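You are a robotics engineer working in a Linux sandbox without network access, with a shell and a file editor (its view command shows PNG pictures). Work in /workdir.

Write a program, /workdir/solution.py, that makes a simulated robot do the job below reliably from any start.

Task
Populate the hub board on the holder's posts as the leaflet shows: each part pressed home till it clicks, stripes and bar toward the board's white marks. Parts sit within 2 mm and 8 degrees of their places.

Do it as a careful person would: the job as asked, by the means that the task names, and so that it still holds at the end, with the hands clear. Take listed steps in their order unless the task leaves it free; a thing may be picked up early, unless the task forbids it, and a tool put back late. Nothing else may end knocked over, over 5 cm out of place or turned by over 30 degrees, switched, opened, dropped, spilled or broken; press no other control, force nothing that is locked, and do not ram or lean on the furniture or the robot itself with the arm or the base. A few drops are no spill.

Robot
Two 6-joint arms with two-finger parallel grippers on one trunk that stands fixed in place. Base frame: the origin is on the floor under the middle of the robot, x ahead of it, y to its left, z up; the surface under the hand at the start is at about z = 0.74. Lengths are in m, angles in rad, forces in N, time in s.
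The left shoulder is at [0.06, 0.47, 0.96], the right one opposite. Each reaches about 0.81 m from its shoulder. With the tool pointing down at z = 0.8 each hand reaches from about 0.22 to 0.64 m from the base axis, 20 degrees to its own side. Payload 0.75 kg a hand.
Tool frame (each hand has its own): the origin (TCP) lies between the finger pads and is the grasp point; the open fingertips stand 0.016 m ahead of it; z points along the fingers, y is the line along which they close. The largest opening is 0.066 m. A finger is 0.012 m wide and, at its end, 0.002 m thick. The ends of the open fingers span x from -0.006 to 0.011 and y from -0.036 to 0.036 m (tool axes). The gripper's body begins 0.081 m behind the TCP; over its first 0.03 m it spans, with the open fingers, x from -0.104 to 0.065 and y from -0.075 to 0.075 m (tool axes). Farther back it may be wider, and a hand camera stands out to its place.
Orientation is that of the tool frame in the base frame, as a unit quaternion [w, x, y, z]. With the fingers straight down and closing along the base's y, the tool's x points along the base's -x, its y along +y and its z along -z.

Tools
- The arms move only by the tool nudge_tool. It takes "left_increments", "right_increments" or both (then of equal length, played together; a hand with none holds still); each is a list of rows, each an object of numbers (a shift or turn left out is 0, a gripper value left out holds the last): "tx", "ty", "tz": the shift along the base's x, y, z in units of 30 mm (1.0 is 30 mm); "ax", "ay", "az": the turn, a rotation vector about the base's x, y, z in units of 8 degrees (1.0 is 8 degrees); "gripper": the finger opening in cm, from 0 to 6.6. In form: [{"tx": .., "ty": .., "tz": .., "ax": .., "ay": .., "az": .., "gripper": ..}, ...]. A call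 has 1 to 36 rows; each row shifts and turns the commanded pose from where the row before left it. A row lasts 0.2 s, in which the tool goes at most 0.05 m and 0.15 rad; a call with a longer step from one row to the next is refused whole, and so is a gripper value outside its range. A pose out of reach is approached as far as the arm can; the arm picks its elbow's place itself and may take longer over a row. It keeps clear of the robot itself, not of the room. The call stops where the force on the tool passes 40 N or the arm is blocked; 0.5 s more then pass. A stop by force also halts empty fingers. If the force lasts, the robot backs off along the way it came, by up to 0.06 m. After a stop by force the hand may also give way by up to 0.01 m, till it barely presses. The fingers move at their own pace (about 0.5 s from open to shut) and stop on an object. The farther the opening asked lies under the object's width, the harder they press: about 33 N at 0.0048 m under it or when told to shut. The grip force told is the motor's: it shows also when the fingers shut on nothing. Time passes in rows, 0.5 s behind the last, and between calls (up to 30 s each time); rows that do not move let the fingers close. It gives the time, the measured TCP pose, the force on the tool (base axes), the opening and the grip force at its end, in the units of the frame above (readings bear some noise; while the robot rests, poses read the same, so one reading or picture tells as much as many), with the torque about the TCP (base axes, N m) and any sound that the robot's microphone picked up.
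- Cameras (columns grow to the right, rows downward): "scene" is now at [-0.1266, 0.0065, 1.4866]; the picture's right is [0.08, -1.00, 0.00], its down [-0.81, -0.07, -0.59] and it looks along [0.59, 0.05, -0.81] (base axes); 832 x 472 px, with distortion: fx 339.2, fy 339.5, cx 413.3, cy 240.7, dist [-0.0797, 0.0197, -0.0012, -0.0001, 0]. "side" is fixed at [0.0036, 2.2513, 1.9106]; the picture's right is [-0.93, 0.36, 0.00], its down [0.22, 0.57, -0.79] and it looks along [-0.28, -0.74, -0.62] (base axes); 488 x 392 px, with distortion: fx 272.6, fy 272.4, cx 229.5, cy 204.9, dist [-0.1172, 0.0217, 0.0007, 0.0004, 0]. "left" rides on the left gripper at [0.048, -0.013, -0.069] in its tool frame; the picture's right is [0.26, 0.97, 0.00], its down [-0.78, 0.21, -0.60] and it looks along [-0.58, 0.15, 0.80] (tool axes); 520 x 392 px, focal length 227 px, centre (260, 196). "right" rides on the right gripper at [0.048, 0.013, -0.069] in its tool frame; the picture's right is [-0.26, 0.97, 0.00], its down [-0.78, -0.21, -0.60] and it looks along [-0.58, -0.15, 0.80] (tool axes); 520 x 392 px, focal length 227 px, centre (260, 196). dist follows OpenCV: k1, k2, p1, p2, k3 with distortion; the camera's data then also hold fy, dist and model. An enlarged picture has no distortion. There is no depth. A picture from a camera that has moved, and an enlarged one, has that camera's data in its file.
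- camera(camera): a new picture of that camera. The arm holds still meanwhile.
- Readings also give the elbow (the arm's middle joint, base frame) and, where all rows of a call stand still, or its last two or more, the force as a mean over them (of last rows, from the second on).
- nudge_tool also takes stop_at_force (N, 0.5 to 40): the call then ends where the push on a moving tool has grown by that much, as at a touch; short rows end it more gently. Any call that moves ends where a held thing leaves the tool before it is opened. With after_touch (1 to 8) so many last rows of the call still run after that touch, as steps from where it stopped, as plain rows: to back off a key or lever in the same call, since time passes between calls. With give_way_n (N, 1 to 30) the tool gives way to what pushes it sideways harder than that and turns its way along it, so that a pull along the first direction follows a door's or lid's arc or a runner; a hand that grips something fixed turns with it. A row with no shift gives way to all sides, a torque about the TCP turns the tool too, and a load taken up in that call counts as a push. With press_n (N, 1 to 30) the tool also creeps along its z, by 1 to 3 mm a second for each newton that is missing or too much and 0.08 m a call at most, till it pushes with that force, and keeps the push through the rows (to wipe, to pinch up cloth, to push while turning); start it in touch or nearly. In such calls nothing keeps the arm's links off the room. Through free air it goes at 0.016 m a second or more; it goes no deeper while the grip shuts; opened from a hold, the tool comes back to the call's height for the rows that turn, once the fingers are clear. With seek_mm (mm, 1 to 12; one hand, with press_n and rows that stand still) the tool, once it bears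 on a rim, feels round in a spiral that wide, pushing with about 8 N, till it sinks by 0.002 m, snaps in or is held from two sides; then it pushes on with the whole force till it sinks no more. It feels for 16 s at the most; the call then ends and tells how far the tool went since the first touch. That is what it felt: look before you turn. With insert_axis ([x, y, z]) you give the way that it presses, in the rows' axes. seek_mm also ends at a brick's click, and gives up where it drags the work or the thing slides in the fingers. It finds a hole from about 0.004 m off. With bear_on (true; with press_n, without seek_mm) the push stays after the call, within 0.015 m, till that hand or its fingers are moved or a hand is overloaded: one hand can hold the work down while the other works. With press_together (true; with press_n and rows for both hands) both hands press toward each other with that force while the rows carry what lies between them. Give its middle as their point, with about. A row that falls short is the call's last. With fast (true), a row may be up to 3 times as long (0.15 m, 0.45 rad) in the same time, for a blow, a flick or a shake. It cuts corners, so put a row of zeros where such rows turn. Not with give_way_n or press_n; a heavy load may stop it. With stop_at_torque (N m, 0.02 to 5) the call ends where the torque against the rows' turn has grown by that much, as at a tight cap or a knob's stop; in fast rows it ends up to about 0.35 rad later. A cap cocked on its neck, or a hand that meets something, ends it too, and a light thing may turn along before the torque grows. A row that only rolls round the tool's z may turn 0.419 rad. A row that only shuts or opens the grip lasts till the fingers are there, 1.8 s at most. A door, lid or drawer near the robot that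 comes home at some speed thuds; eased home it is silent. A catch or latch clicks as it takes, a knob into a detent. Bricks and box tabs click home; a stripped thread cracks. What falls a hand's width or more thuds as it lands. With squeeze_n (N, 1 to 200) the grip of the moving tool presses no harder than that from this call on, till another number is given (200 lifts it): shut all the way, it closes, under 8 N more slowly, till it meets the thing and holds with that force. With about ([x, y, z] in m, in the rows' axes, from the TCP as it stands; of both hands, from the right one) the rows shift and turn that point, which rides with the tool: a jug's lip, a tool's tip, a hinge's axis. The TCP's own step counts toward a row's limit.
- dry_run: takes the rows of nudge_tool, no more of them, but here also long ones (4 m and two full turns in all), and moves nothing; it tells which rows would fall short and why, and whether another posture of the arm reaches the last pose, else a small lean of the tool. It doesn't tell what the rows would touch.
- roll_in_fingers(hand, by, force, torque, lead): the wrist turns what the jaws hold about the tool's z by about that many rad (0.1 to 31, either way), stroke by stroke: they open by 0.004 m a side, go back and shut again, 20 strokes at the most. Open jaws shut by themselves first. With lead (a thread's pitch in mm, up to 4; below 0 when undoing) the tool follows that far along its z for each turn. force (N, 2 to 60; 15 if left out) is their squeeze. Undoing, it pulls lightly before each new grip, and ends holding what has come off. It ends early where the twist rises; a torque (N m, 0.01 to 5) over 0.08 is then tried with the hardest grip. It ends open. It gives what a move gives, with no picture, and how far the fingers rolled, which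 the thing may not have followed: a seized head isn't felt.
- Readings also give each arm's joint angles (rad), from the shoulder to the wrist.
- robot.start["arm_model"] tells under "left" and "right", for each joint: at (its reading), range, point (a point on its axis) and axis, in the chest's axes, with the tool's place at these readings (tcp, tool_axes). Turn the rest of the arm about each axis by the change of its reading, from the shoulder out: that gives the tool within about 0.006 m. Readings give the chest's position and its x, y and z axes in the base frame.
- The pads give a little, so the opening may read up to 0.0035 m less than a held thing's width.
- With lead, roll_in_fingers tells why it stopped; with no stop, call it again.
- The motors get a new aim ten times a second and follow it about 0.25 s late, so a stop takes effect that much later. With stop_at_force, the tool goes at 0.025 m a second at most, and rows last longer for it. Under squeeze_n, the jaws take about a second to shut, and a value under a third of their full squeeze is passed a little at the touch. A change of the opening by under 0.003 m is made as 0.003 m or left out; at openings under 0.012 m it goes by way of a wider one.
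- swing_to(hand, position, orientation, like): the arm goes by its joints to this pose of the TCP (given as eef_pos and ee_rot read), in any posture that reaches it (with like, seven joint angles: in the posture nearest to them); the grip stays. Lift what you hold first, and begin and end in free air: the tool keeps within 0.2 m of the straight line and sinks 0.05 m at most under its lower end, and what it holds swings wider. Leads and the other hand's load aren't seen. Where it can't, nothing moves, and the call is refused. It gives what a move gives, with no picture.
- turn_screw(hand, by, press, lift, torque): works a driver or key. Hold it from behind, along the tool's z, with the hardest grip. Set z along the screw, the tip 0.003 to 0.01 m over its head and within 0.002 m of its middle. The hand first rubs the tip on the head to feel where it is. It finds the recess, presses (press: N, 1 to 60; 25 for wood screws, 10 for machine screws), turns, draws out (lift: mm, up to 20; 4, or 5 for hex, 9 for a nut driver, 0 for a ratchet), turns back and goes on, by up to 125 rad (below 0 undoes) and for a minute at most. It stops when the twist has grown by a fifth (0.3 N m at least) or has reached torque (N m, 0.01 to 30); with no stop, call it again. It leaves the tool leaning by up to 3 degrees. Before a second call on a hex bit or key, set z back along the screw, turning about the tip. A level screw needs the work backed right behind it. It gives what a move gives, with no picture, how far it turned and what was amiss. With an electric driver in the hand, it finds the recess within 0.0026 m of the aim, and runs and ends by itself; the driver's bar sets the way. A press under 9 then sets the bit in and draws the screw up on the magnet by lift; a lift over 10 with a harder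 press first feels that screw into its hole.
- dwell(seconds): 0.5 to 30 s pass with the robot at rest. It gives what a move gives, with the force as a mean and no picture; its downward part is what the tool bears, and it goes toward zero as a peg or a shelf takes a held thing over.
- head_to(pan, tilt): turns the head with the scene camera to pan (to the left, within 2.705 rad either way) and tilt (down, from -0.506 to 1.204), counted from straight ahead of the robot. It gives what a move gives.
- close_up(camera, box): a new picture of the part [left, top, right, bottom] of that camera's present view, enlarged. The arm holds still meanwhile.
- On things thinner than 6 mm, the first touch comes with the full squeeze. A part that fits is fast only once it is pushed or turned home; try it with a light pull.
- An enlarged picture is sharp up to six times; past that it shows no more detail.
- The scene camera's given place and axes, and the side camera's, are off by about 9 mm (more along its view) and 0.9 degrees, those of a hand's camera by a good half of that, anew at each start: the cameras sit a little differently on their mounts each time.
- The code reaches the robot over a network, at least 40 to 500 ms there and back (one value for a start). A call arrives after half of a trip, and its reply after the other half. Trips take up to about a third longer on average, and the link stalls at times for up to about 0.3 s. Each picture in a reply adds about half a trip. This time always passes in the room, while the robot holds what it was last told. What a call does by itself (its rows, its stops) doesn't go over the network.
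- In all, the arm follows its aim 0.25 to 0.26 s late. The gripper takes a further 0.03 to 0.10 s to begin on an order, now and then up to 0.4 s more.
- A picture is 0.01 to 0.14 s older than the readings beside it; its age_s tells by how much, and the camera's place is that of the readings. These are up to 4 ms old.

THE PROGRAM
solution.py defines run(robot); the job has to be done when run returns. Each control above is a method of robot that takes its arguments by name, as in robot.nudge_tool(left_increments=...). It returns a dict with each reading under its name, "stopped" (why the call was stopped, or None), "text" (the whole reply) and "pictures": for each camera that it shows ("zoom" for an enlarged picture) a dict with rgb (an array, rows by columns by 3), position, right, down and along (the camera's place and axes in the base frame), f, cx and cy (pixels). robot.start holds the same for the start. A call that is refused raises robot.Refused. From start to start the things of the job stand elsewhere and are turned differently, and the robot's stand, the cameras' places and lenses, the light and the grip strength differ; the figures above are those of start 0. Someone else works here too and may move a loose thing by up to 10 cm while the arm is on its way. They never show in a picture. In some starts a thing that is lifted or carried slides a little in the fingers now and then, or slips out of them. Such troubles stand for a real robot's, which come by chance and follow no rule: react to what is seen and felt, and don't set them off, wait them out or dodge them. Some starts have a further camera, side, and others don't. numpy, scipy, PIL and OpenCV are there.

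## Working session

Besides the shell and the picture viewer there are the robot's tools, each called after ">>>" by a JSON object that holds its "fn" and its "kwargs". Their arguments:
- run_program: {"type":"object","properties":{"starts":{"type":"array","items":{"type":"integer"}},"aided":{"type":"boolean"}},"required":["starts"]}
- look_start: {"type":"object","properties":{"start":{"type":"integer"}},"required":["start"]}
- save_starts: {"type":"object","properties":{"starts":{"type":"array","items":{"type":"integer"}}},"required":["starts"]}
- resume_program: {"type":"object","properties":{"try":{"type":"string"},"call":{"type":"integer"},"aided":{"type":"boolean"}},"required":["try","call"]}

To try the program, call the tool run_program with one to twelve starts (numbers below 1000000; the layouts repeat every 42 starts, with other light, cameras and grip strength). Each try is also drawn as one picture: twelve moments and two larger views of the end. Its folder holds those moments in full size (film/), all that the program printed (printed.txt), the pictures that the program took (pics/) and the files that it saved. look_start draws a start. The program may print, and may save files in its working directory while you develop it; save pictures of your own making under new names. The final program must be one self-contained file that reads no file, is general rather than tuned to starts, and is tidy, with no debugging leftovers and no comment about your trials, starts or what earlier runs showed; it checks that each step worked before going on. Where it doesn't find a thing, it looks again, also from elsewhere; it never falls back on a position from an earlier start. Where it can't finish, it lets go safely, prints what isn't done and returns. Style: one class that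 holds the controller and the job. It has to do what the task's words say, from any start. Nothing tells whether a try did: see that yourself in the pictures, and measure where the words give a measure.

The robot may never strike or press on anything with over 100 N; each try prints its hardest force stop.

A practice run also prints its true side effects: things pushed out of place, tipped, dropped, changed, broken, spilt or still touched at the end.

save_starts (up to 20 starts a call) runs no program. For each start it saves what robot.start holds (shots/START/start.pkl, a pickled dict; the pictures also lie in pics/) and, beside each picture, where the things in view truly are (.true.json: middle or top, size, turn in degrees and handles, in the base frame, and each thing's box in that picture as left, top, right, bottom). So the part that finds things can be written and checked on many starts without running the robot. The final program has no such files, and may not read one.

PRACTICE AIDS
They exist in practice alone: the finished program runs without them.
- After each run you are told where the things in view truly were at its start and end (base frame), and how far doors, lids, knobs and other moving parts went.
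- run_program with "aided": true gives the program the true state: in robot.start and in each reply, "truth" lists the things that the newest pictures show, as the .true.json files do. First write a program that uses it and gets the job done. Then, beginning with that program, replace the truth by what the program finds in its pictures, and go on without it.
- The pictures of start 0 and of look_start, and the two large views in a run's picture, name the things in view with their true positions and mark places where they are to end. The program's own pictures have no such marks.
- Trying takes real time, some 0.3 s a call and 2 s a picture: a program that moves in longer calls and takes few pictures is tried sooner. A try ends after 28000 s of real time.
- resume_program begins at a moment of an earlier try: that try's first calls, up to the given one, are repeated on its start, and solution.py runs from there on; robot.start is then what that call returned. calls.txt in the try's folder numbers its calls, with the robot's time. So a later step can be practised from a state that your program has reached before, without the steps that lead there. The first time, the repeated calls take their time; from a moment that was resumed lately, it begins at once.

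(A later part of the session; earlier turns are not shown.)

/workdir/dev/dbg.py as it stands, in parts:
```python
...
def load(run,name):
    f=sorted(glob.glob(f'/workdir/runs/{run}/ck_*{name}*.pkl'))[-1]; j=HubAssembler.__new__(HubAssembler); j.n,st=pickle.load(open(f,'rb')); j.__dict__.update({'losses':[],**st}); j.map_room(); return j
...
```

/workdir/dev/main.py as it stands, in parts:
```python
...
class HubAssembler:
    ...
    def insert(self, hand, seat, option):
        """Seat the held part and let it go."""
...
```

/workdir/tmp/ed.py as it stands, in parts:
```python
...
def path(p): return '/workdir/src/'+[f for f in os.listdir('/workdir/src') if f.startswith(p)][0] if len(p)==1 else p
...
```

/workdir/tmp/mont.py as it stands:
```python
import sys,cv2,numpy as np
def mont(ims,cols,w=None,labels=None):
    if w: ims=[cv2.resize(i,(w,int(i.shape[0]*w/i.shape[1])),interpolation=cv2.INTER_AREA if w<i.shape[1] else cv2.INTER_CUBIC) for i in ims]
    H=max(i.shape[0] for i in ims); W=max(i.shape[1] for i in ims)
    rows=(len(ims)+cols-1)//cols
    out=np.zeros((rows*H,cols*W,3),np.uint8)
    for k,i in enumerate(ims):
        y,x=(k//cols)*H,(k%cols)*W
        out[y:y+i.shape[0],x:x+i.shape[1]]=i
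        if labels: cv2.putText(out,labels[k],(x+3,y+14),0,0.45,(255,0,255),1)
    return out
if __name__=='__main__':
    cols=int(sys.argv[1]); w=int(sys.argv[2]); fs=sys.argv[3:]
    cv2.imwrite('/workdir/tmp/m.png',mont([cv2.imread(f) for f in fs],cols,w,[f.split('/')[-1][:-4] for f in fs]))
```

>>> {"fn": "run_program", "kwargs": {"starts": [199589,140958,803539,824602,610882,163351,678041,166969,224045,303800,730159,641991]}}

```text
start 199589: the program ran to its end; ended at 2974 s after 1417 calls; force stops 0; side effects: none; picture: runs/051_start199589/film.png
truly, at the start (base frame, m): large hub board middle [0.516, 0.245, 0.769], turned -90.0 degrees; upright usb socket middle [0.338, 0.047, 0.753], turned 49.0 degrees; box fuse middle [0.332, -0.011, 0.752], turned 176.0 degrees; square usb socket middle [0.374, 0.008, 0.757], turned 178.0 degrees; box fuse middle [0.41, 0.012, 0.752], turned 95.0 degrees; large capacitor middle [0.613, 0.186, 0.746], turned -135.0 degrees; upright usb socket middle [0.341, 0.158, 0.753], turned -6.0 degrees; tall crystal middle [0.554, -0.008, 0.752], turned 23.0 degrees; small capacitor middle [0.527, -0.012, 0.754], turned -33.0 degrees; upright usb socket middle [0.296, -0.087, 0.753], turned 14.0 degrees; box fuse middle [0.381, -0.14, 0.742], turned 144.0 degrees; power jack middle [0.574, 0.089, 0.755], turned 111.0 degrees; chip module middle [0.476, -0.089, 0.756], turned -94.0 degrees; box fuse middle [0.346, 0.07, 0.752], turned 161.0 degrees; choke coil middle [0.481, -0.049, 0.756], turned 69.0 degrees; upright usb socket middle [0.36, -0.191, 0.743], turned 142.0 degrees
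truly, at the end (base frame, m): large hub board middle [0.47, 0.097, 0.772], turned -90.0 degrees; upright usb socket middle [0.428, 0.139, 0.774], turned -91.0 degrees; small capacitor middle [0.466, 0.055, 0.773], turned -90.0 degrees; box fuse middle [0.447, 0.111, 0.772], turned 89.0 degrees; square usb socket middle [0.511, 0.134, 0.775], turned -90.0 degrees; box fuse middle [0.447, 0.139, 0.772], turned -91.0 degrees; small capacitor middle [0.466, 0.111, 0.773], turned -91.0 degrees; large capacitor middle [0.487, 0.127, 0.777], turned -91.0 degrees; upright usb socket middle [0.428, 0.111, 0.774], turned -90.0 degrees; tall crystal middle [0.486, 0.097, 0.774], turned -90.0 degrees; small capacitor middle [0.466, 0.083, 0.773], turned -90.0 degrees; upright usb socket middle [0.428, 0.055, 0.774], turned -89.0 degrees; box fuse middle [0.447, 0.055, 0.772], turned -90.0 degrees; power jack middle [0.511, 0.06, 0.774], turned -89.0 degrees; chip module middle [0.51, 0.097, 0.778], turned -90.0 degrees; small capacitor middle [0.466, 0.139, 0.773], turned -91.0 degrees

start 140958: the program ran to its end; ended at 3819 s after 1812 calls; force stops 0; side effects: none; picture: runs/051_start140958/film.png
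truly, at the start (base frame, m): large hub board middle [0.516, 0.245, 0.769], turned -90.0 degrees; upright usb socket middle [0.294, 0.084, 0.753], turned 104.0 degrees; small capacitor middle [0.279, 0.236, 0.744], turned 67.0 degrees; box fuse middle [0.335, 0.026, 0.752], turned 12.0 degrees; square usb socket middle [0.27, 0.19, 0.746], turned -91.0 degrees; box fuse middle [0.479, -0.01, 0.752], turned 36.0 degrees; small capacitor middle [0.367, 0.095, 0.754], turned -158.0 degrees; upright usb socket middle [0.346, 0.218, 0.761], turned -113.0 degrees; tall crystal middle [0.304, 0.268, 0.752], turned 172.0 degrees; small capacitor middle [0.585, 0.081, 0.754], turned 159.0 degrees; upright usb socket middle [0.358, -0.055, 0.763], turned -90.0 degrees; box fuse middle [0.352, -0.154, 0.742], turned -166.0 degrees; power jack middle [0.329, -0.012, 0.755], turned 92.0 degrees; chip module middle [0.301, -0.059, 0.756], turned -31.0 degrees; small capacitor middle [0.496, -0.137, 0.744], turned -125.0 degrees; box fuse middle [0.349, 0.132, 0.752], turned 86.0 degrees
truly, at the end (base frame, m): large hub board middle [0.468, 0.096, 0.772], turned -90.0 degrees; upright usb socket middle [0.426, 0.11, 0.774], turned -90.0 degrees; small capacitor middle [0.464, 0.11, 0.773], turned -92.0 degrees; box fuse middle [0.445, 0.11, 0.772], turned -90.0 degrees; square usb socket middle [0.51, 0.132, 0.775], turned -90.0 degrees; box fuse middle [0.446, 0.138, 0.772], turned 90.0 degrees; small capacitor middle [0.464, 0.054, 0.773], turned -90.0 degrees; large capacitor middle [0.485, 0.126, 0.777], turned -91.0 degrees; upright usb socket middle [0.427, 0.138, 0.774], turned -90.0 degrees; tall crystal middle [0.484, 0.096, 0.774], turned 90.0 degrees; small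 capacitor middle [0.465, 0.138, 0.773], turned -92.0 degrees; upright usb socket middle [0.426, 0.054, 0.774], turned -90.0 degrees; box fuse middle [0.445, 0.054, 0.772], turned -90.0 degrees; power jack middle [0.509, 0.058, 0.774], turned -90.0 degrees; chip module middle [0.508, 0.095, 0.778], turned -91.0 degrees; small capacitor middle [0.464, 0.082, 0.773], turned -90.0 degrees

start 803539: the program ran to its end; ended at 2934 s after 1309 calls; force stops 0; side effects: none; picture: runs/051_start803539/film.png
truly, at the start (base frame, m): large hub board middle [0.516, 0.145, 0.769], turned -90.0 degrees; upright usb socket middle [0.269, -0.106, 0.747], turned -33.0 degrees; small capacitor middle [0.279, 0.153, 0.744], turned 81.0 degrees; box fuse middle [0.302, 0.043, 0.752], turned -45.0 degrees; square usb socket middle [0.435, 0.106, 0.755], turned 8.0 degrees; small capacitor middle [0.343, 0.027, 0.754], turned 135.0 degrees; large capacitor middle [0.378, -0.068, 0.756], turned -158.0 degrees; upright usb socket middle [0.362, 0.225, 0.749], turned 177.0 degrees; tall crystal middle [0.36, 0.067, 0.752], turned -179.0 degrees; small capacitor middle [0.323, 0.004, 0.754], turned -14.0 degrees; upright usb socket middle [0.297, -0.129, 0.753], turned -164.0 degrees; power jack middle [0.57, 0.064, 0.755], turned 28.0 degrees; chip module middle [0.401, -0.155, 0.758], turned -90.0 degrees; small capacitor middle [0.504, -0.202, 0.754], turned 97.0 degrees; choke coil middle [0.495, -0.162, 0.756], turned 19.0 degrees; upright usb socket middle [0.53, -0.239, 0.747], turned 27.0 degrees
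truly, at the end (base frame, m): large hub board middle [0.468, -0.004, 0.772], turned -89.0 degrees; upright usb socket middle [0.426, 0.038, 0.774], turned -89.0 degrees; small capacitor middle [0.465, -0.046, 0.773], turned -90.0 degrees; box fuse middle [0.446, -0.018, 0.772], turned 90.0 degrees; square usb socket middle [0.509, 0.034, 0.775], turned -89.0 degrees; box fuse middle [0.445, 0.01, 0.772], turned 91.0 degrees; small capacitor middle [0.465, -0.018, 0.773], turned -91.0 degrees; large capacitor middle [0.485, 0.026, 0.777], turned -89.0 degrees; upright usb socket middle [0.427, -0.018, 0.774], turned -89.0 degrees; tall crystal middle [0.484, -0.004, 0.774], turned 90.0 degrees; small capacitor middle [0.464, 0.01, 0.773], turned -89.0 degrees; upright usb socket middle [0.427, -0.046, 0.774], turned -89.0 degrees; box fuse middle [0.446, -0.046, 0.772], turned -90.0 degrees; power jack middle [0.51, -0.04, 0.774], turned -89.0 degrees; chip module middle [0.508, -0.003, 0.778], turned -89.0 degrees; small capacitor middle [0.464, 0.038, 0.773], turned -90.0 degrees

start 824602: the program ran to its end; ended at 3757 s after 1552 calls; force stops 0; side effects: none; picture: runs/051_start824602/film.png
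truly, at the start (base frame, m): large hub board middle [0.516, 0.245, 0.769], turned -90.0 degrees; upright usb socket middle [0.32, 0.018, 0.753], turned -3.0 degrees; square usb socket middle [0.28, 0.216, 0.746], turned -81.0 degrees; large capacitor middle [0.346, 0.062, 0.756], turned 161.0 degrees; upright usb socket middle [0.561, 0.083, 0.753], turned 82.0 degrees; tall crystal middle [0.437, 0.294, 0.752], turned 92.0 degrees; small capacitor middle [0.269, -0.029, 0.744], turned 120.0 degrees; upright usb socket middle [0.323, -0.085, 0.753], turned -62.0 degrees; box fuse middle [0.34, -0.172, 0.742], turned 14.0 degrees; power jack middle [0.509, -0.008, 0.755], turned 106.0 degrees; chip module middle [0.401, -0.055, 0.758], turned -90.0 degrees; small capacitor middle [0.298, -0.134, 0.744], turned -60.0 degrees; box fuse middle [0.336, 0.108, 0.752], turned 128.0 degrees; choke coil middle [0.552, -0.023, 0.756], turned 33.0 degrees; upright usb socket middle [0.375, -0.174, 0.743], turned -90.0 degrees; hub kit board middle [0.441, 0.095, 0.752], turned -90.0 degrees
truly, at the end (base frame, m): large hub board middle [0.469, 0.094, 0.772], turned -90.0 degrees; upright usb socket middle [0.427, 0.108, 0.774], turned -90.0 degrees; small capacitor middle [0.465, 0.136, 0.773], turned -90.0 degrees; box fuse middle [0.446, 0.108, 0.772], turned 91.0 degrees; square usb socket middle [0.51, 0.132, 0.775], turned -90.0 degrees; box fuse middle [0.446, 0.136, 0.772], turned -89.0 degrees; small capacitor middle [0.465, 0.108, 0.773], turned -90.0 degrees; large capacitor middle [0.486, 0.125, 0.777], turned -89.0 degrees; upright usb socket middle [0.427, 0.136, 0.774], turned -90.0 degrees; tall crystal middle [0.485, 0.095, 0.774], turned -90.0 degrees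; small capacitor middle [0.465, 0.08, 0.773], turned -90.0 degrees; upright usb socket middle [0.428, 0.052, 0.774], turned -89.0 degrees; box fuse middle [0.447, 0.052, 0.772], turned -89.0 degrees; power jack middle [0.51, 0.058, 0.774], turned -89.0 degrees; chip module middle [0.509, 0.095, 0.778], turned -90.0 degrees; small capacitor middle [0.466, 0.052, 0.773], turned -90.0 degrees

start 610882: the program ran to its end; ended at 4655 s after 2014 calls; force stops 0; side effects: none; picture: runs/051_start610882/film.png
truly, at the start (base frame, m): large hub board middle [0.566, 0.245, 0.769], turned -90.0 degrees; upright usb socket middle [0.343, 0.278, 0.753], turned 13.0 degrees; small capacitor middle [0.42, 0.121, 0.754], turned 35.0 degrees; box fuse middle [0.488, 0.259, 0.752], turned -66.0 degrees; square usb socket middle [0.679, 0.299, 0.745], turned 86.0 degrees; box fuse middle [0.471, 0.339, 0.742], turned 179.0 degrees; small capacitor middle [0.393, 0.092, 0.754], turned -43.0 degrees; large capacitor middle [0.631, 0.057, 0.756], turned 164.0 degrees; upright usb socket middle [0.419, 0.18, 0.753], turned -86.0 degrees; tall crystal middle [0.347, 0.118, 0.752], turned 108.0 degrees; small capacitor middle [0.417, 0.333, 0.744], turned 12.0 degrees; upright usb socket middle [0.379, -0.028, 0.753], turned -93.0 degrees; power jack middle [0.39, 0.173, 0.755], turned 138.0 degrees; chip module middle [0.357, -0.062, 0.756], turned -29.0 degrees; small capacitor middle [0.411, -0.1, 0.763], turned 62.0 degrees; box fuse middle [0.329, 0.195, 0.742], turned 103.0 degrees
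truly, at the end (base frame, m): large hub board middle [0.522, 0.092, 0.772], turned -90.0 degrees; upright usb socket middle [0.48, 0.106, 0.774], turned -90.0 degrees; small capacitor middle [0.518, 0.134, 0.773], turned -90.0 degrees; box fuse middle [0.499, 0.106, 0.772], turned -88.0 degrees; square usb socket middle [0.563, 0.13, 0.775], turned -90.0 degrees; box fuse middle [0.5, 0.078, 0.772], turned 90.0 degrees; small capacitor middle [0.519, 0.078, 0.773], turned -90.0 degrees; large capacitor middle [0.539, 0.122, 0.777], turned -91.0 degrees; upright usb socket middle [0.48, 0.134, 0.774], turned -91.0 degrees; tall crystal middle [0.538, 0.092, 0.774], turned 90.0 degrees; small capacitor middle [0.519, 0.05, 0.773], turned -91.0 degrees; upright usb socket middle [0.481, 0.078, 0.774], turned -89.0 degrees; box fuse middle [0.499, 0.134, 0.772], turned -90.0 degrees; power jack middle [0.564, 0.056, 0.774], turned -90.0 degrees; chip module middle [0.562, 0.093, 0.778], turned -91.0 degrees; small capacitor middle [0.518, 0.106, 0.773], turned -90.0 degrees

start 163351: the program ran to its end; ended at 3830 s after 1654 calls; force stops 0; side effects: none; picture: runs/051_start163351/film.png
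truly, at the start (base frame, m): large hub board middle [0.516, 0.045, 0.769], turned -90.0 degrees; upright usb socket middle [0.359, -0.123, 0.753], turned -105.0 degrees; small capacitor middle [0.299, -0.031, 0.754], turned 38.0 degrees; box fuse middle [0.328, -0.075, 0.752], turned -74.0 degrees; square usb socket middle [0.303, 0.061, 0.757], turned -22.0 degrees; box fuse middle [0.313, -0.207, 0.752], turned 4.0 degrees; small capacitor middle [0.373, -0.086, 0.754], turned 86.0 degrees; large capacitor middle [0.315, -0.132, 0.756], turned 92.0 degrees; upright usb socket middle [0.358, 0.143, 0.743], turned 162.0 degrees; tall crystal middle [0.573, -0.045, 0.752], turned 66.0 degrees; small capacitor middle [0.282, -0.16, 0.744], turned 178.0 degrees; upright usb socket middle [0.536, -0.243, 0.753], turned -155.0 degrees; box fuse middle [0.413, -0.336, 0.746], turned -2.0 degrees; power jack middle [0.352, -0.159, 0.755], turned 15.0 degrees; chip module middle [0.518, -0.287, 0.756], turned -17.0 degrees; box fuse middle [0.258, -0.089, 0.742], turned -116.0 degrees
truly, at the end (base frame, m): large hub board middle [0.47, -0.105, 0.772], turned -90.0 degrees; upright usb socket middle [0.428, -0.147, 0.774], turned -90.0 degrees; small capacitor middle [0.466, -0.091, 0.773], turned -91.0 degrees; box fuse middle [0.447, -0.091, 0.772], turned 90.0 degrees; square usb socket middle [0.511, -0.068, 0.775], turned -90.0 degrees; box fuse middle [0.447, -0.119, 0.772], turned 92.0 degrees; small capacitor middle [0.466, -0.063, 0.773], turned -89.0 degrees; large capacitor middle [0.487, -0.075, 0.777], turned -89.0 degrees; upright usb socket middle [0.428, -0.063, 0.774], turned -90.0 degrees; tall crystal middle [0.486, -0.105, 0.774], turned -90.0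 degrees; small capacitor middle [0.466, -0.147, 0.773], turned -90.0 degrees; upright usb socket middle [0.428, -0.119, 0.774], turned -89.0 degrees; box fuse middle [0.447, -0.063, 0.772], turned -91.0 degrees; power jack middle [0.511, -0.142, 0.774], turned -91.0 degrees; chip module middle [0.51, -0.105, 0.778], turned -90.0 degrees; small capacitor middle [0.466, -0.119, 0.773], turned -90.0 degrees

start 678041: the program ran to its end; ended at 3193 s after 1407 calls; force stops 1, the hardest at 40 N; side effects: none; picture: runs/051_start678041/film.png
truly, at the start (base frame, m): large hub board middle [0.516, 0.245, 0.769], turned -90.0 degrees; upright usb socket middle [0.27, 0.15, 0.743], turned 7.0 degrees; small capacitor middle [0.328, -0.008, 0.754], turned 139.0 degrees; box fuse middle [0.473, -0.023, 0.752], turned -106.0 degrees; square usb socket middle [0.281, 0.267, 0.746], turned -70.0 degrees; box fuse middle [0.487, -0.02, 0.752], turned -83.0 degrees; small capacitor middle [0.33, 0.172, 0.754], turned 28.0 degrees; large capacitor middle [0.63, 0.245, 0.746], turned -89.0 degrees; upright usb socket middle [0.561, 0.144, 0.753], turned 82.0 degrees; tall crystal middle [0.363, 0.068, 0.752], turned -164.0 degrees; small capacitor middle [0.445, 0.227, 0.754], turned 19.0 degrees; upright usb socket middle [0.328, -0.042, 0.753], turned 20.0 degrees; box fuse middle [0.302, -0.135, 0.742], turned -107.0 degrees; power jack middle [0.296, 0.071, 0.755], turned -159.0 degrees; chip module middle [0.261, -0.054, 0.746], turned -20.0 degrees; small capacitor middle [0.424, -0.149, 0.744], turned -2.0 degrees
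truly, at the end (base frame, m): large hub board middle [0.471, 0.093, 0.772], turned -90.0 degrees; upright usb socket middle [0.428, 0.051, 0.774], turned -90.0 degrees; small capacitor middle [0.467, 0.135, 0.773], turned -90.0 degrees; box fuse middle [0.448, 0.107, 0.772], turned -90.0 degrees; square usb socket middle [0.512, 0.13, 0.775], turned -90.0 degrees; box fuse middle [0.448, 0.079, 0.772], turned -89.0 degrees; small capacitor middle [0.467, 0.107, 0.773], turned -91.0 degrees; large capacitor middle [0.488, 0.123, 0.777], turned -91.0 degrees; upright usb socket middle [0.429, 0.079, 0.774], turned -90.0 degrees; tall crystal middle [0.487, 0.093, 0.774], turned -90.0 degrees; small capacitor middle [0.467, 0.079, 0.773], turned -89.0 degrees; upright usb socket middle [0.429, 0.107, 0.774], turned -90.0 degrees; box fuse middle [0.448, 0.135, 0.772], turned 90.0 degrees; power jack middle [0.511, 0.056, 0.774], turned -90.0 degrees; chip module middle [0.511, 0.093, 0.778], turned -91.0 degrees; small capacitor middle [0.466, 0.051, 0.773], turned -90.0 degrees

start 166969: the program ran to its end; ended at 3449 s after 1394 calls; force stops 0; side effects: none; picture: runs/051_start166969/film.png
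truly, at the start (base frame, m): large hub board middle [0.516, 0.145, 0.769], turned -90.0 degrees; upright usb socket middle [0.597, 0.081, 0.749], turned 82.0 degrees; small capacitor middle [0.435, 0.204, 0.754], turned 71.0 degrees; box fuse middle [0.383, -0.088, 0.752], turned 103.0 degrees; square usb socket middle [0.34, 0.023, 0.755], turned -144.0 degrees; small capacitor middle [0.347, -0.083, 0.754], turned -8.0 degrees; large capacitor middle [0.364, 0.051, 0.756], turned 5.0 degrees; upright usb socket middle [0.278, 0.08, 0.743], turned 80.0 degrees; tall crystal middle [0.349, -0.028, 0.752], turned 135.0 degrees; small capacitor middle [0.345, 0.078, 0.754], turned 13.0 degrees; upright usb socket middle [0.403, -0.16, 0.761], turned -84.0 degrees; box fuse middle [0.473, -0.207, 0.752], turned 33.0 degrees; power jack middle [0.588, -0.013, 0.755], turned 8.0 degrees; chip module middle [0.51, -0.15, 0.756], turned -161.0 degrees; small capacitor middle [0.332, -0.199, 0.754], turned -16.0 degrees; choke coil middle [0.297, -0.129, 0.756], turned 97.0 degrees
truly, at the end (base frame, m): large hub board middle [0.469, -0.005, 0.772], turned -90.0 degrees; upright usb socket middle [0.427, 0.037, 0.774], turned -91.0 degrees; small capacitor middle [0.465, 0.037, 0.773], turned -90.0 degrees; box fuse middle [0.446, 0.037, 0.772], turned -90.0 degrees; square usb socket middle [0.51, 0.032, 0.775], turned -90.0 degrees; box fuse middle [0.446, -0.019, 0.772], turned 89.0 degrees; small capacitor middle [0.465, 0.009, 0.773], turned -89.0 degrees; large capacitor middle [0.486, 0.025, 0.777], turned -89.0 degrees; upright usb socket middle [0.427, -0.019, 0.774], turned -89.0 degrees; tall crystal middle [0.485, -0.005, 0.774], turned -90.0 degrees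; small capacitor middle [0.465, -0.019, 0.773], turned -91.0 degrees; upright usb socket middle [0.427, 0.009, 0.774], turned -90.0 degrees; box fuse middle [0.446, 0.009, 0.772], turned -90.0 degrees; power jack middle [0.51, -0.042, 0.774], turned -90.0 degrees; chip module middle [0.509, -0.005, 0.778], turned -90.0 degrees; small capacitor middle [0.465, -0.047, 0.773], turned -91.0 degrees

start 224045: the program ran to its end; ended at 2687 s after 1271 calls; force stops 0; side effects: none; picture: runs/051_start224045/film.png
truly, at the start (base frame, m): large hub board middle [0.516, 0.145, 0.769], turned -90.0 degrees; upright usb socket middle [0.373, -0.022, 0.753], turned 130.0 degrees; box fuse middle [0.313, -0.076, 0.752], turned 49.0 degrees; square usb socket middle [0.34, -0.043, 0.755], turned 76.0 degrees; box fuse middle [0.435, 0.153, 0.752], turned -120.0 degrees; small capacitor middle [0.308, -0.119, 0.754], turned 67.0 degrees; large capacitor middle [0.445, 0.195, 0.756], turned -4.0 degrees; upright usb socket middle [0.576, 0.017, 0.753], turned 49.0 degrees; tall crystal middle [0.3, 0.148, 0.752], turned 89.0 degrees; small capacitor middle [0.271, -0.105, 0.744], turned 153.0 degrees; upright usb socket middle [0.531, -0.175, 0.753], turned -174.0 degrees; power jack middle [0.282, 0.096, 0.745], turned 111.0 degrees; chip module middle [0.469, -0.162, 0.757], turned 102.0 degrees; box fuse middle [0.374, 0.083, 0.752], turned 81.0 degrees; choke coil middle [0.504, -0.148, 0.756], turned 64.0 degrees; upright usb socket middle [0.377, -0.283, 0.743], turned -111.0 degrees
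truly, at the end (base frame, m): large hub board middle [0.471, -0.004, 0.772], turned -90.0 degrees; upright usb socket middle [0.429, -0.018, 0.774], turned -89.0 degrees; small capacitor middle [0.467, -0.046, 0.773], turned -90.0 degrees; box fuse middle [0.448, 0.01, 0.772], turned 89.0 degrees; square usb socket middle [0.512, 0.033, 0.775], turned -90.0 degrees; box fuse middle [0.448, 0.038, 0.772], turned 90.0 degrees; small capacitor middle [0.467, 0.01, 0.773], turned -90.0 degrees; large capacitor middle [0.488, 0.026, 0.777], turned -90.0 degrees; upright usb socket middle [0.429, -0.046, 0.774], turned -90.0 degrees; tall crystal middle [0.487, -0.004, 0.774], turned -89.0 degrees; small capacitor middle [0.467, 0.038, 0.773], turned -90.0 degrees; upright usb socket middle [0.429, 0.038, 0.774], turned -90.0 degrees; box fuse middle [0.448, -0.018, 0.772], turned 90.0 degrees; power jack middle [0.512, -0.041, 0.774], turned -90.0 degrees; chip module middle [0.511, -0.004, 0.778], turned -90.0 degrees; small capacitor middle [0.467, -0.018, 0.773], turned -90.0 degrees

start 303800: the program ran to its end; ended at 3004 s after 1452 calls; force stops 0; side effects: none; picture: runs/051_start303800/film.png
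truly, at the start (base frame, m): large hub board middle [0.516, 0.195, 0.769], turned -90.0 degrees; upright usb socket middle [0.311, 0.131, 0.753], turned -105.0 degrees; small capacitor middle [0.347, 0.098, 0.754], turned -80.0 degrees; box fuse middle [0.31, -0.008, 0.752], turned 28.0 degrees; square usb socket middle [0.294, 0.198, 0.755], turned 82.0 degrees; box fuse middle [0.359, 0.134, 0.752], turned -97.0 degrees; large capacitor middle [0.566, 0.083, 0.756], turned 123.0 degrees; upright usb socket middle [0.44, 0.177, 0.753], turned 8.0 degrees; tall crystal middle [0.381, 0.094, 0.752], turned 98.0 degrees; small capacitor middle [0.372, 0.02, 0.754], turned 6.0 degrees; upright usb socket middle [0.331, -0.114, 0.753], turned -67.0 degrees; box fuse middle [0.466, -0.223, 0.742], turned -73.0 degrees; power jack middle [0.298, 0.042, 0.755], turned 163.0 degrees; chip module middle [0.299, -0.092, 0.756], turned -145.0 degrees; small capacitor middle [0.449, -0.233, 0.744], turned 65.0 degrees; box fuse middle [0.507, -0.053, 0.752], turned -175.0 degrees
truly, at the end (base frame, m): large hub board middle [0.471, 0.045, 0.772], turned -90.0 degrees; upright usb socket middle [0.428, 0.059, 0.774], turned -90.0 degrees; small capacitor middle [0.467, 0.003, 0.773], turned -90.0 degrees; box fuse middle [0.448, 0.003, 0.772], turned 90.0 degrees; square usb socket middle [0.511, 0.083, 0.775], turned -91.0 degrees; box fuse middle [0.447, 0.087, 0.772], turned -89.0 degrees; small capacitor middle [0.466, 0.087, 0.773], turned -92.0 degrees; large capacitor middle [0.487, 0.075, 0.777], turned -90.0 degrees; upright usb socket middle [0.429, 0.031, 0.774], turned -90.0 degrees; tall crystal middle [0.487, 0.045, 0.774], turned 90.0 degrees; small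 capacitor middle [0.466, 0.059, 0.773], turned -90.0 degrees; upright usb socket middle [0.429, 0.003, 0.774], turned -90.0 degrees; box fuse middle [0.448, 0.031, 0.772], turned -91.0 degrees; power jack middle [0.512, 0.009, 0.774], turned -90.0 degrees; chip module middle [0.511, 0.046, 0.778], turned -90.0 degrees; small capacitor middle [0.467, 0.031, 0.773], turned -90.0 degrees

start 730159: the program ran to its end; ended at 4865 s after 2098 calls; force stops 0; side effects: none; picture: runs/051_start730159/film.png
truly, at the start (base frame, m): large hub board middle [0.566, 0.245, 0.769], turned -90.0 degrees; upright usb socket middle [0.414, 0.157, 0.753], turned 66.0 degrees; small capacitor middle [0.39, 0.175, 0.754], turned 11.0 degrees; box fuse middle [0.392, 0.045, 0.752], turned -15.0 degrees; square usb socket middle [0.529, -0.005, 0.755], turned -54.0 degrees; small capacitor middle [0.432, 0.1, 0.754], turned -2.0 degrees; large capacitor middle [0.434, 0.179, 0.756], turned 5.0 degrees; tall crystal middle [0.492, 0.234, 0.752], turned 135.0 degrees; small capacitor middle [0.351, 0.168, 0.754], turned 146.0 degrees; upright usb socket middle [0.349, -0.037, 0.753], turned 89.0 degrees; box fuse middle [0.334, -0.129, 0.742], turned 90.0 degrees; power jack middle [0.383, 0.077, 0.755], turned 152.0 degrees; chip module middle [0.519, -0.04, 0.756], turned 86.0 degrees; small capacitor middle [0.555, -0.133, 0.744], turned -109.0 degrees; choke coil middle [0.377, -0.073, 0.756], turned -54.0 degrees; upright usb socket middle [0.415, -0.122, 0.753], turned 168.0 degrees
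truly, at the end (base frame, m): large hub board middle [0.52, 0.096, 0.772], turned -90.0 degrees; upright usb socket middle [0.478, 0.11, 0.774], turned -90.0 degrees; small capacitor middle [0.516, 0.11, 0.773], turned -90.0 degrees; box fuse middle [0.497, 0.054, 0.772], turned -89.0 degrees; square usb socket middle [0.561, 0.132, 0.775], turned -90.0 degrees; box fuse middle [0.497, 0.138, 0.772], turned -89.0 degrees; small capacitor middle [0.516, 0.054, 0.773], turned -89.0 degrees; large capacitor middle [0.537, 0.125, 0.777], turned -90.0 degrees; upright usb socket middle [0.478, 0.138, 0.774], turned -90.0 degrees; tall crystal middle [0.536, 0.095, 0.774], turned 89.0 degrees; small capacitor middle [0.516, 0.082, 0.773], turned -91.0 degrees; upright usb socket middle [0.478, 0.082, 0.774], turned -90.0 degrees; box fuse middle [0.497, 0.082, 0.772], turned -92.0 degrees; power jack middle [0.561, 0.058, 0.774], turned -91.0 degrees; chip module middle [0.56, 0.095, 0.778], turned -89.0 degrees; small capacitor middle [0.516, 0.138, 0.773], turned -90.0 degrees

start 641991: the program ran to its end; ended at 8775 s after 3381 calls; force stops 1, the hardest at 40 N; side effects: hb board is still touched; picture: runs/051_start641991/film.png
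truly, at the start (base frame, m): large hub board middle [0.466, 0.095, 0.769], turned -90.0 degrees; upright usb socket middle [0.334, 0.163, 0.753], turned 22.0 degrees; small capacitor middle [0.48, -0.15, 0.754], turned 75.0 degrees; box fuse middle [0.278, -0.121, 0.752], turned -76.0 degrees; square usb socket middle [0.284, 0.027, 0.755], turned 134.0 degrees; small capacitor middle [0.562, 0.059, 0.744], turned 95.0 degrees; large capacitor middle [0.409, 0.096, 0.756], turned -125.0 degrees; upright usb socket middle [0.306, -0.134, 0.753], turned -123.0 degrees; small capacitor middle [0.312, -0.006, 0.754], turned 15.0 degrees; upright usb socket middle [0.464, -0.235, 0.753], turned 99.0 degrees; box fuse middle [0.276, -0.259, 0.752], turned -145.0 degrees; power jack middle [0.316, -0.066, 0.755], turned -138.0 degrees; chip module middle [0.424, -0.191, 0.756], turned -152.0 degrees; small capacitor middle [0.341, -0.292, 0.744], turned -94.0 degrees; choke coil middle [0.274, -0.172, 0.756], turned 36.0 degrees; upright usb socket middle [0.291, -0.294, 0.747], turned 123.0 degrees
truly, at the end (base frame, m): large hub board middle [0.185, 0.039, 0.711], turned 80.0 degrees; upright usb socket middle [0.187, -0.005, 0.704], turned 80.0 degrees; small capacitor middle [0.189, 0.054, 0.672], turned 80.0 degrees; large capacitor middle [0.187, 0.04, 0.745], turned 79.0 degrees; small capacitor middle [0.185, 0.029, 0.721], turned 80.0 degrees; yellow towel middle [0.611, 0.331, 0.762], its own corners [[0.663, 0.442, 0.747], [0.567, 0.43, 0.741], [0.55, 0.373, 0.749], [0.689, 0.239, 0.741]], 20% lying open; hub kit board middle [0.391, -0.055, 0.752], turned -90.0 degrees; board holder middle [0.433, -0.057, 0.761], turned -82.0 degrees; teal t-shirt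 middle [0.573, -0.634, 0.781], its own corners (two of the hem, then the upper outer ends) [[0.467, -0.585, 0.742], [0.501, -0.605, 0.741], [0.472, -0.675, 0.775], [0.469, -0.653, 0.742]], the middle of its top edge [0.641, -0.661, 0.801], 13% lying open
Not done, as a usb is nowhere to be found: usb.
```

```bash
cd /workdir; r=runs/051_start641991; ls $r; ls $r/pics | wc -l; ls $r/pics | head -8; ls $r/film; cat $r/printed.txt; head -5 $r/calls.txt; grep -v "nudge_tool$\|close_up$" $r/calls.txt | head -20
```

```text
calls.txt
film
film.png
pics
printed.txt
solution.py
2552
000_left.json
000_left.png
000_right.json
000_right.png
000_scene.json
000_scene.png
000_side.json
000_side.png
00_0s.png
01_135s.png
02_367s.png
03_877s.png
04_1357s.png
05_2066s.png
06_3130s.png
07_3850s.png
08_4745s.png
09_5834s.png
10_7179s.png
11_8775s.png
Not done, as a usb is nowhere to be found: usb.
1 2.6 s nudge_tool
2 5.6 s nudge_tool
3 6.9 s head_to
4 7.1 s camera
5 7.4 s close_up
3 6.9 s head_to
4 7.1 s camera
```

View /workdir/runs/051_start641991/film.png

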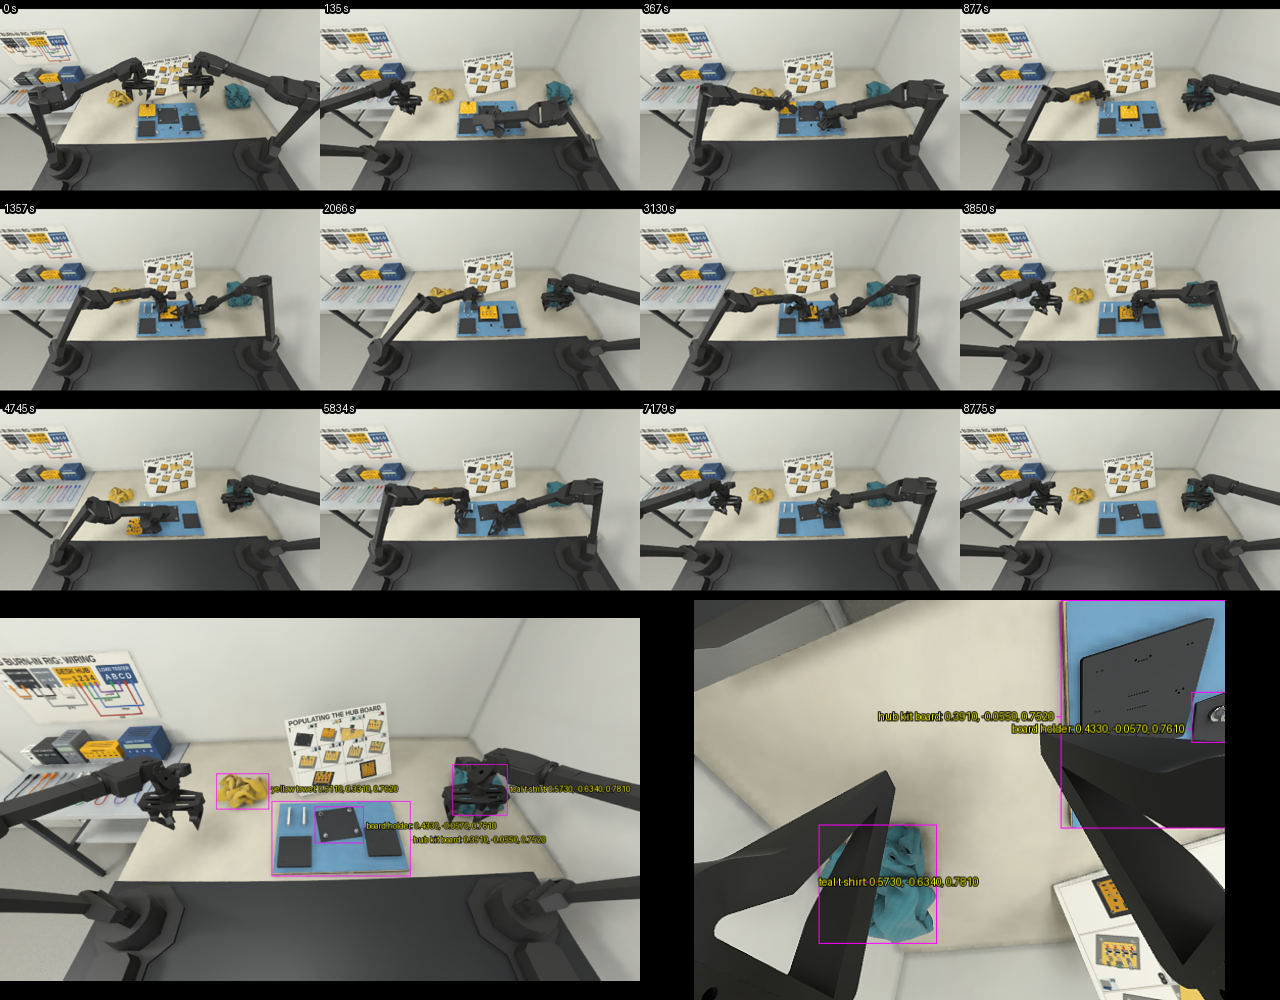

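```bash
cd /workdir && r=runs/051_start641991; ls $r/pics | sed -n '600,606p'; cat $r/pics/$(ls $r/pics | sed -n '601p') | head -c 700; echo; awk '$2>3500 && $2<3510 || $2>4740 && $2<4750' $r/calls.txt; cat > tmp/seq.py <<'EOF'
import sys,glob,json,os; sys.path.insert(0,'/workdir/tmp')
import cv2,numpy as np
from mont import mont
run=sys.argv[1]; a,b,step=map(int,sys.argv[2:5]); w=int(sys.argv[5]) if len(sys.argv)>5 else 200; mode=sys.argv[6] if len(sys.argv)>6 else ''
d='/workdir/runs/'+run; C=[l.split() for l in open(d+'/calls.txt')]; T={int(c[0]):float(c[1]) for c in C}
F=sorted(glob.glob(d+'/pics/*.png'),key=lambda f:int(os.path.basename(f).split('_')[0]))[4:] if os.path.exists(d+'/pics/000_side.png') else sorted(glob.glob(d+'/pics/*.png'),key=lambda f:int(os.path.basename(f).split('_')[0]))[3:]
N=[int(c[0]) for c in C if c[3] in('camera','close_up')]; assert len(N)==len(F),(len(N),len(F))
S=[(n,f) for n,f in zip(N,F) if a<=n<=b]
if mode=='head': S=[(n,f) for n,f in S if json.load(open(f[:-3]+'json'))['position'][2]>1.3]
S=S[::step]; cols=max(1,1600//w)
cv2.imwrite('/workdir/tmp/m.png',mont([cv2.resize(cv2.imread(f),(w,int(w*(.57 if mode=='head' else .754))),interpolation=cv2.INTER_AREA) for n,f in S],cols,None,['%d t%.0f'%(n,T[n]) for n,f in S])); print(len(S))
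EOF
python3 tmp/seq.py 051_start641991 1100 2300 1 320 head
```

```text
1787_zoom.png
1794_zoom.json
1794_zoom.png
1795_zoom.json
1795_zoom.png
179_zoom.json
179_zoom.png
{"position": [0.3588, 0.152, 0.92], "right": [-0.8758, -0.1359, 0.4632], "down": [-0.3012, 0.9037, -0.3045], "along": [-0.3772, -0.4062, -0.8324], "f": 907.8, "cx": 262.4, "cy": 595.6, "age_s": 0.021}
1557 3501.9 s nudge_tool
1558 3502.1 s close_up
1559 3505.5 s nudge_tool
1560 3505.7 s close_up
1940 4744.8 s close_up
15
```

View /workdir/tmp/m.png

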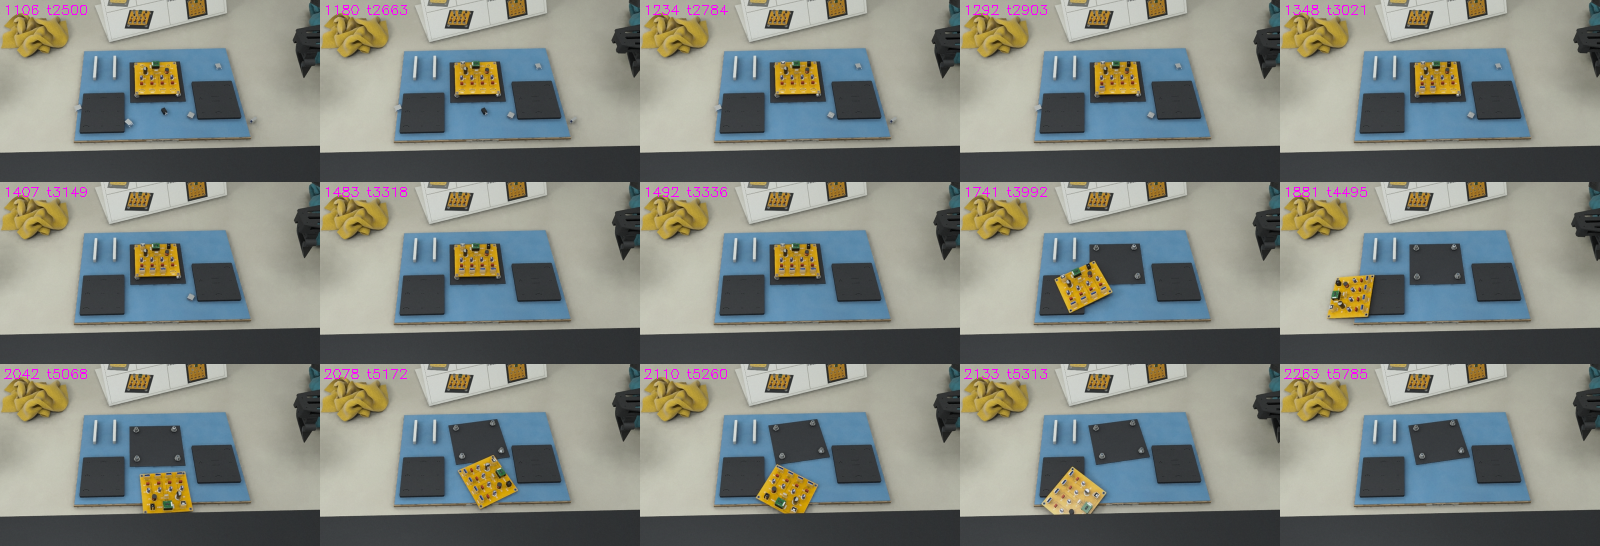

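```bash
cd /workdir && python3 tmp/seq.py 051_start641991 1445 1482 1 400; cp tmp/m.png tmp/m2.png; python3 tmp/seq.py 051_start641991 1493 1745 1 160
```

```text
10
111
```

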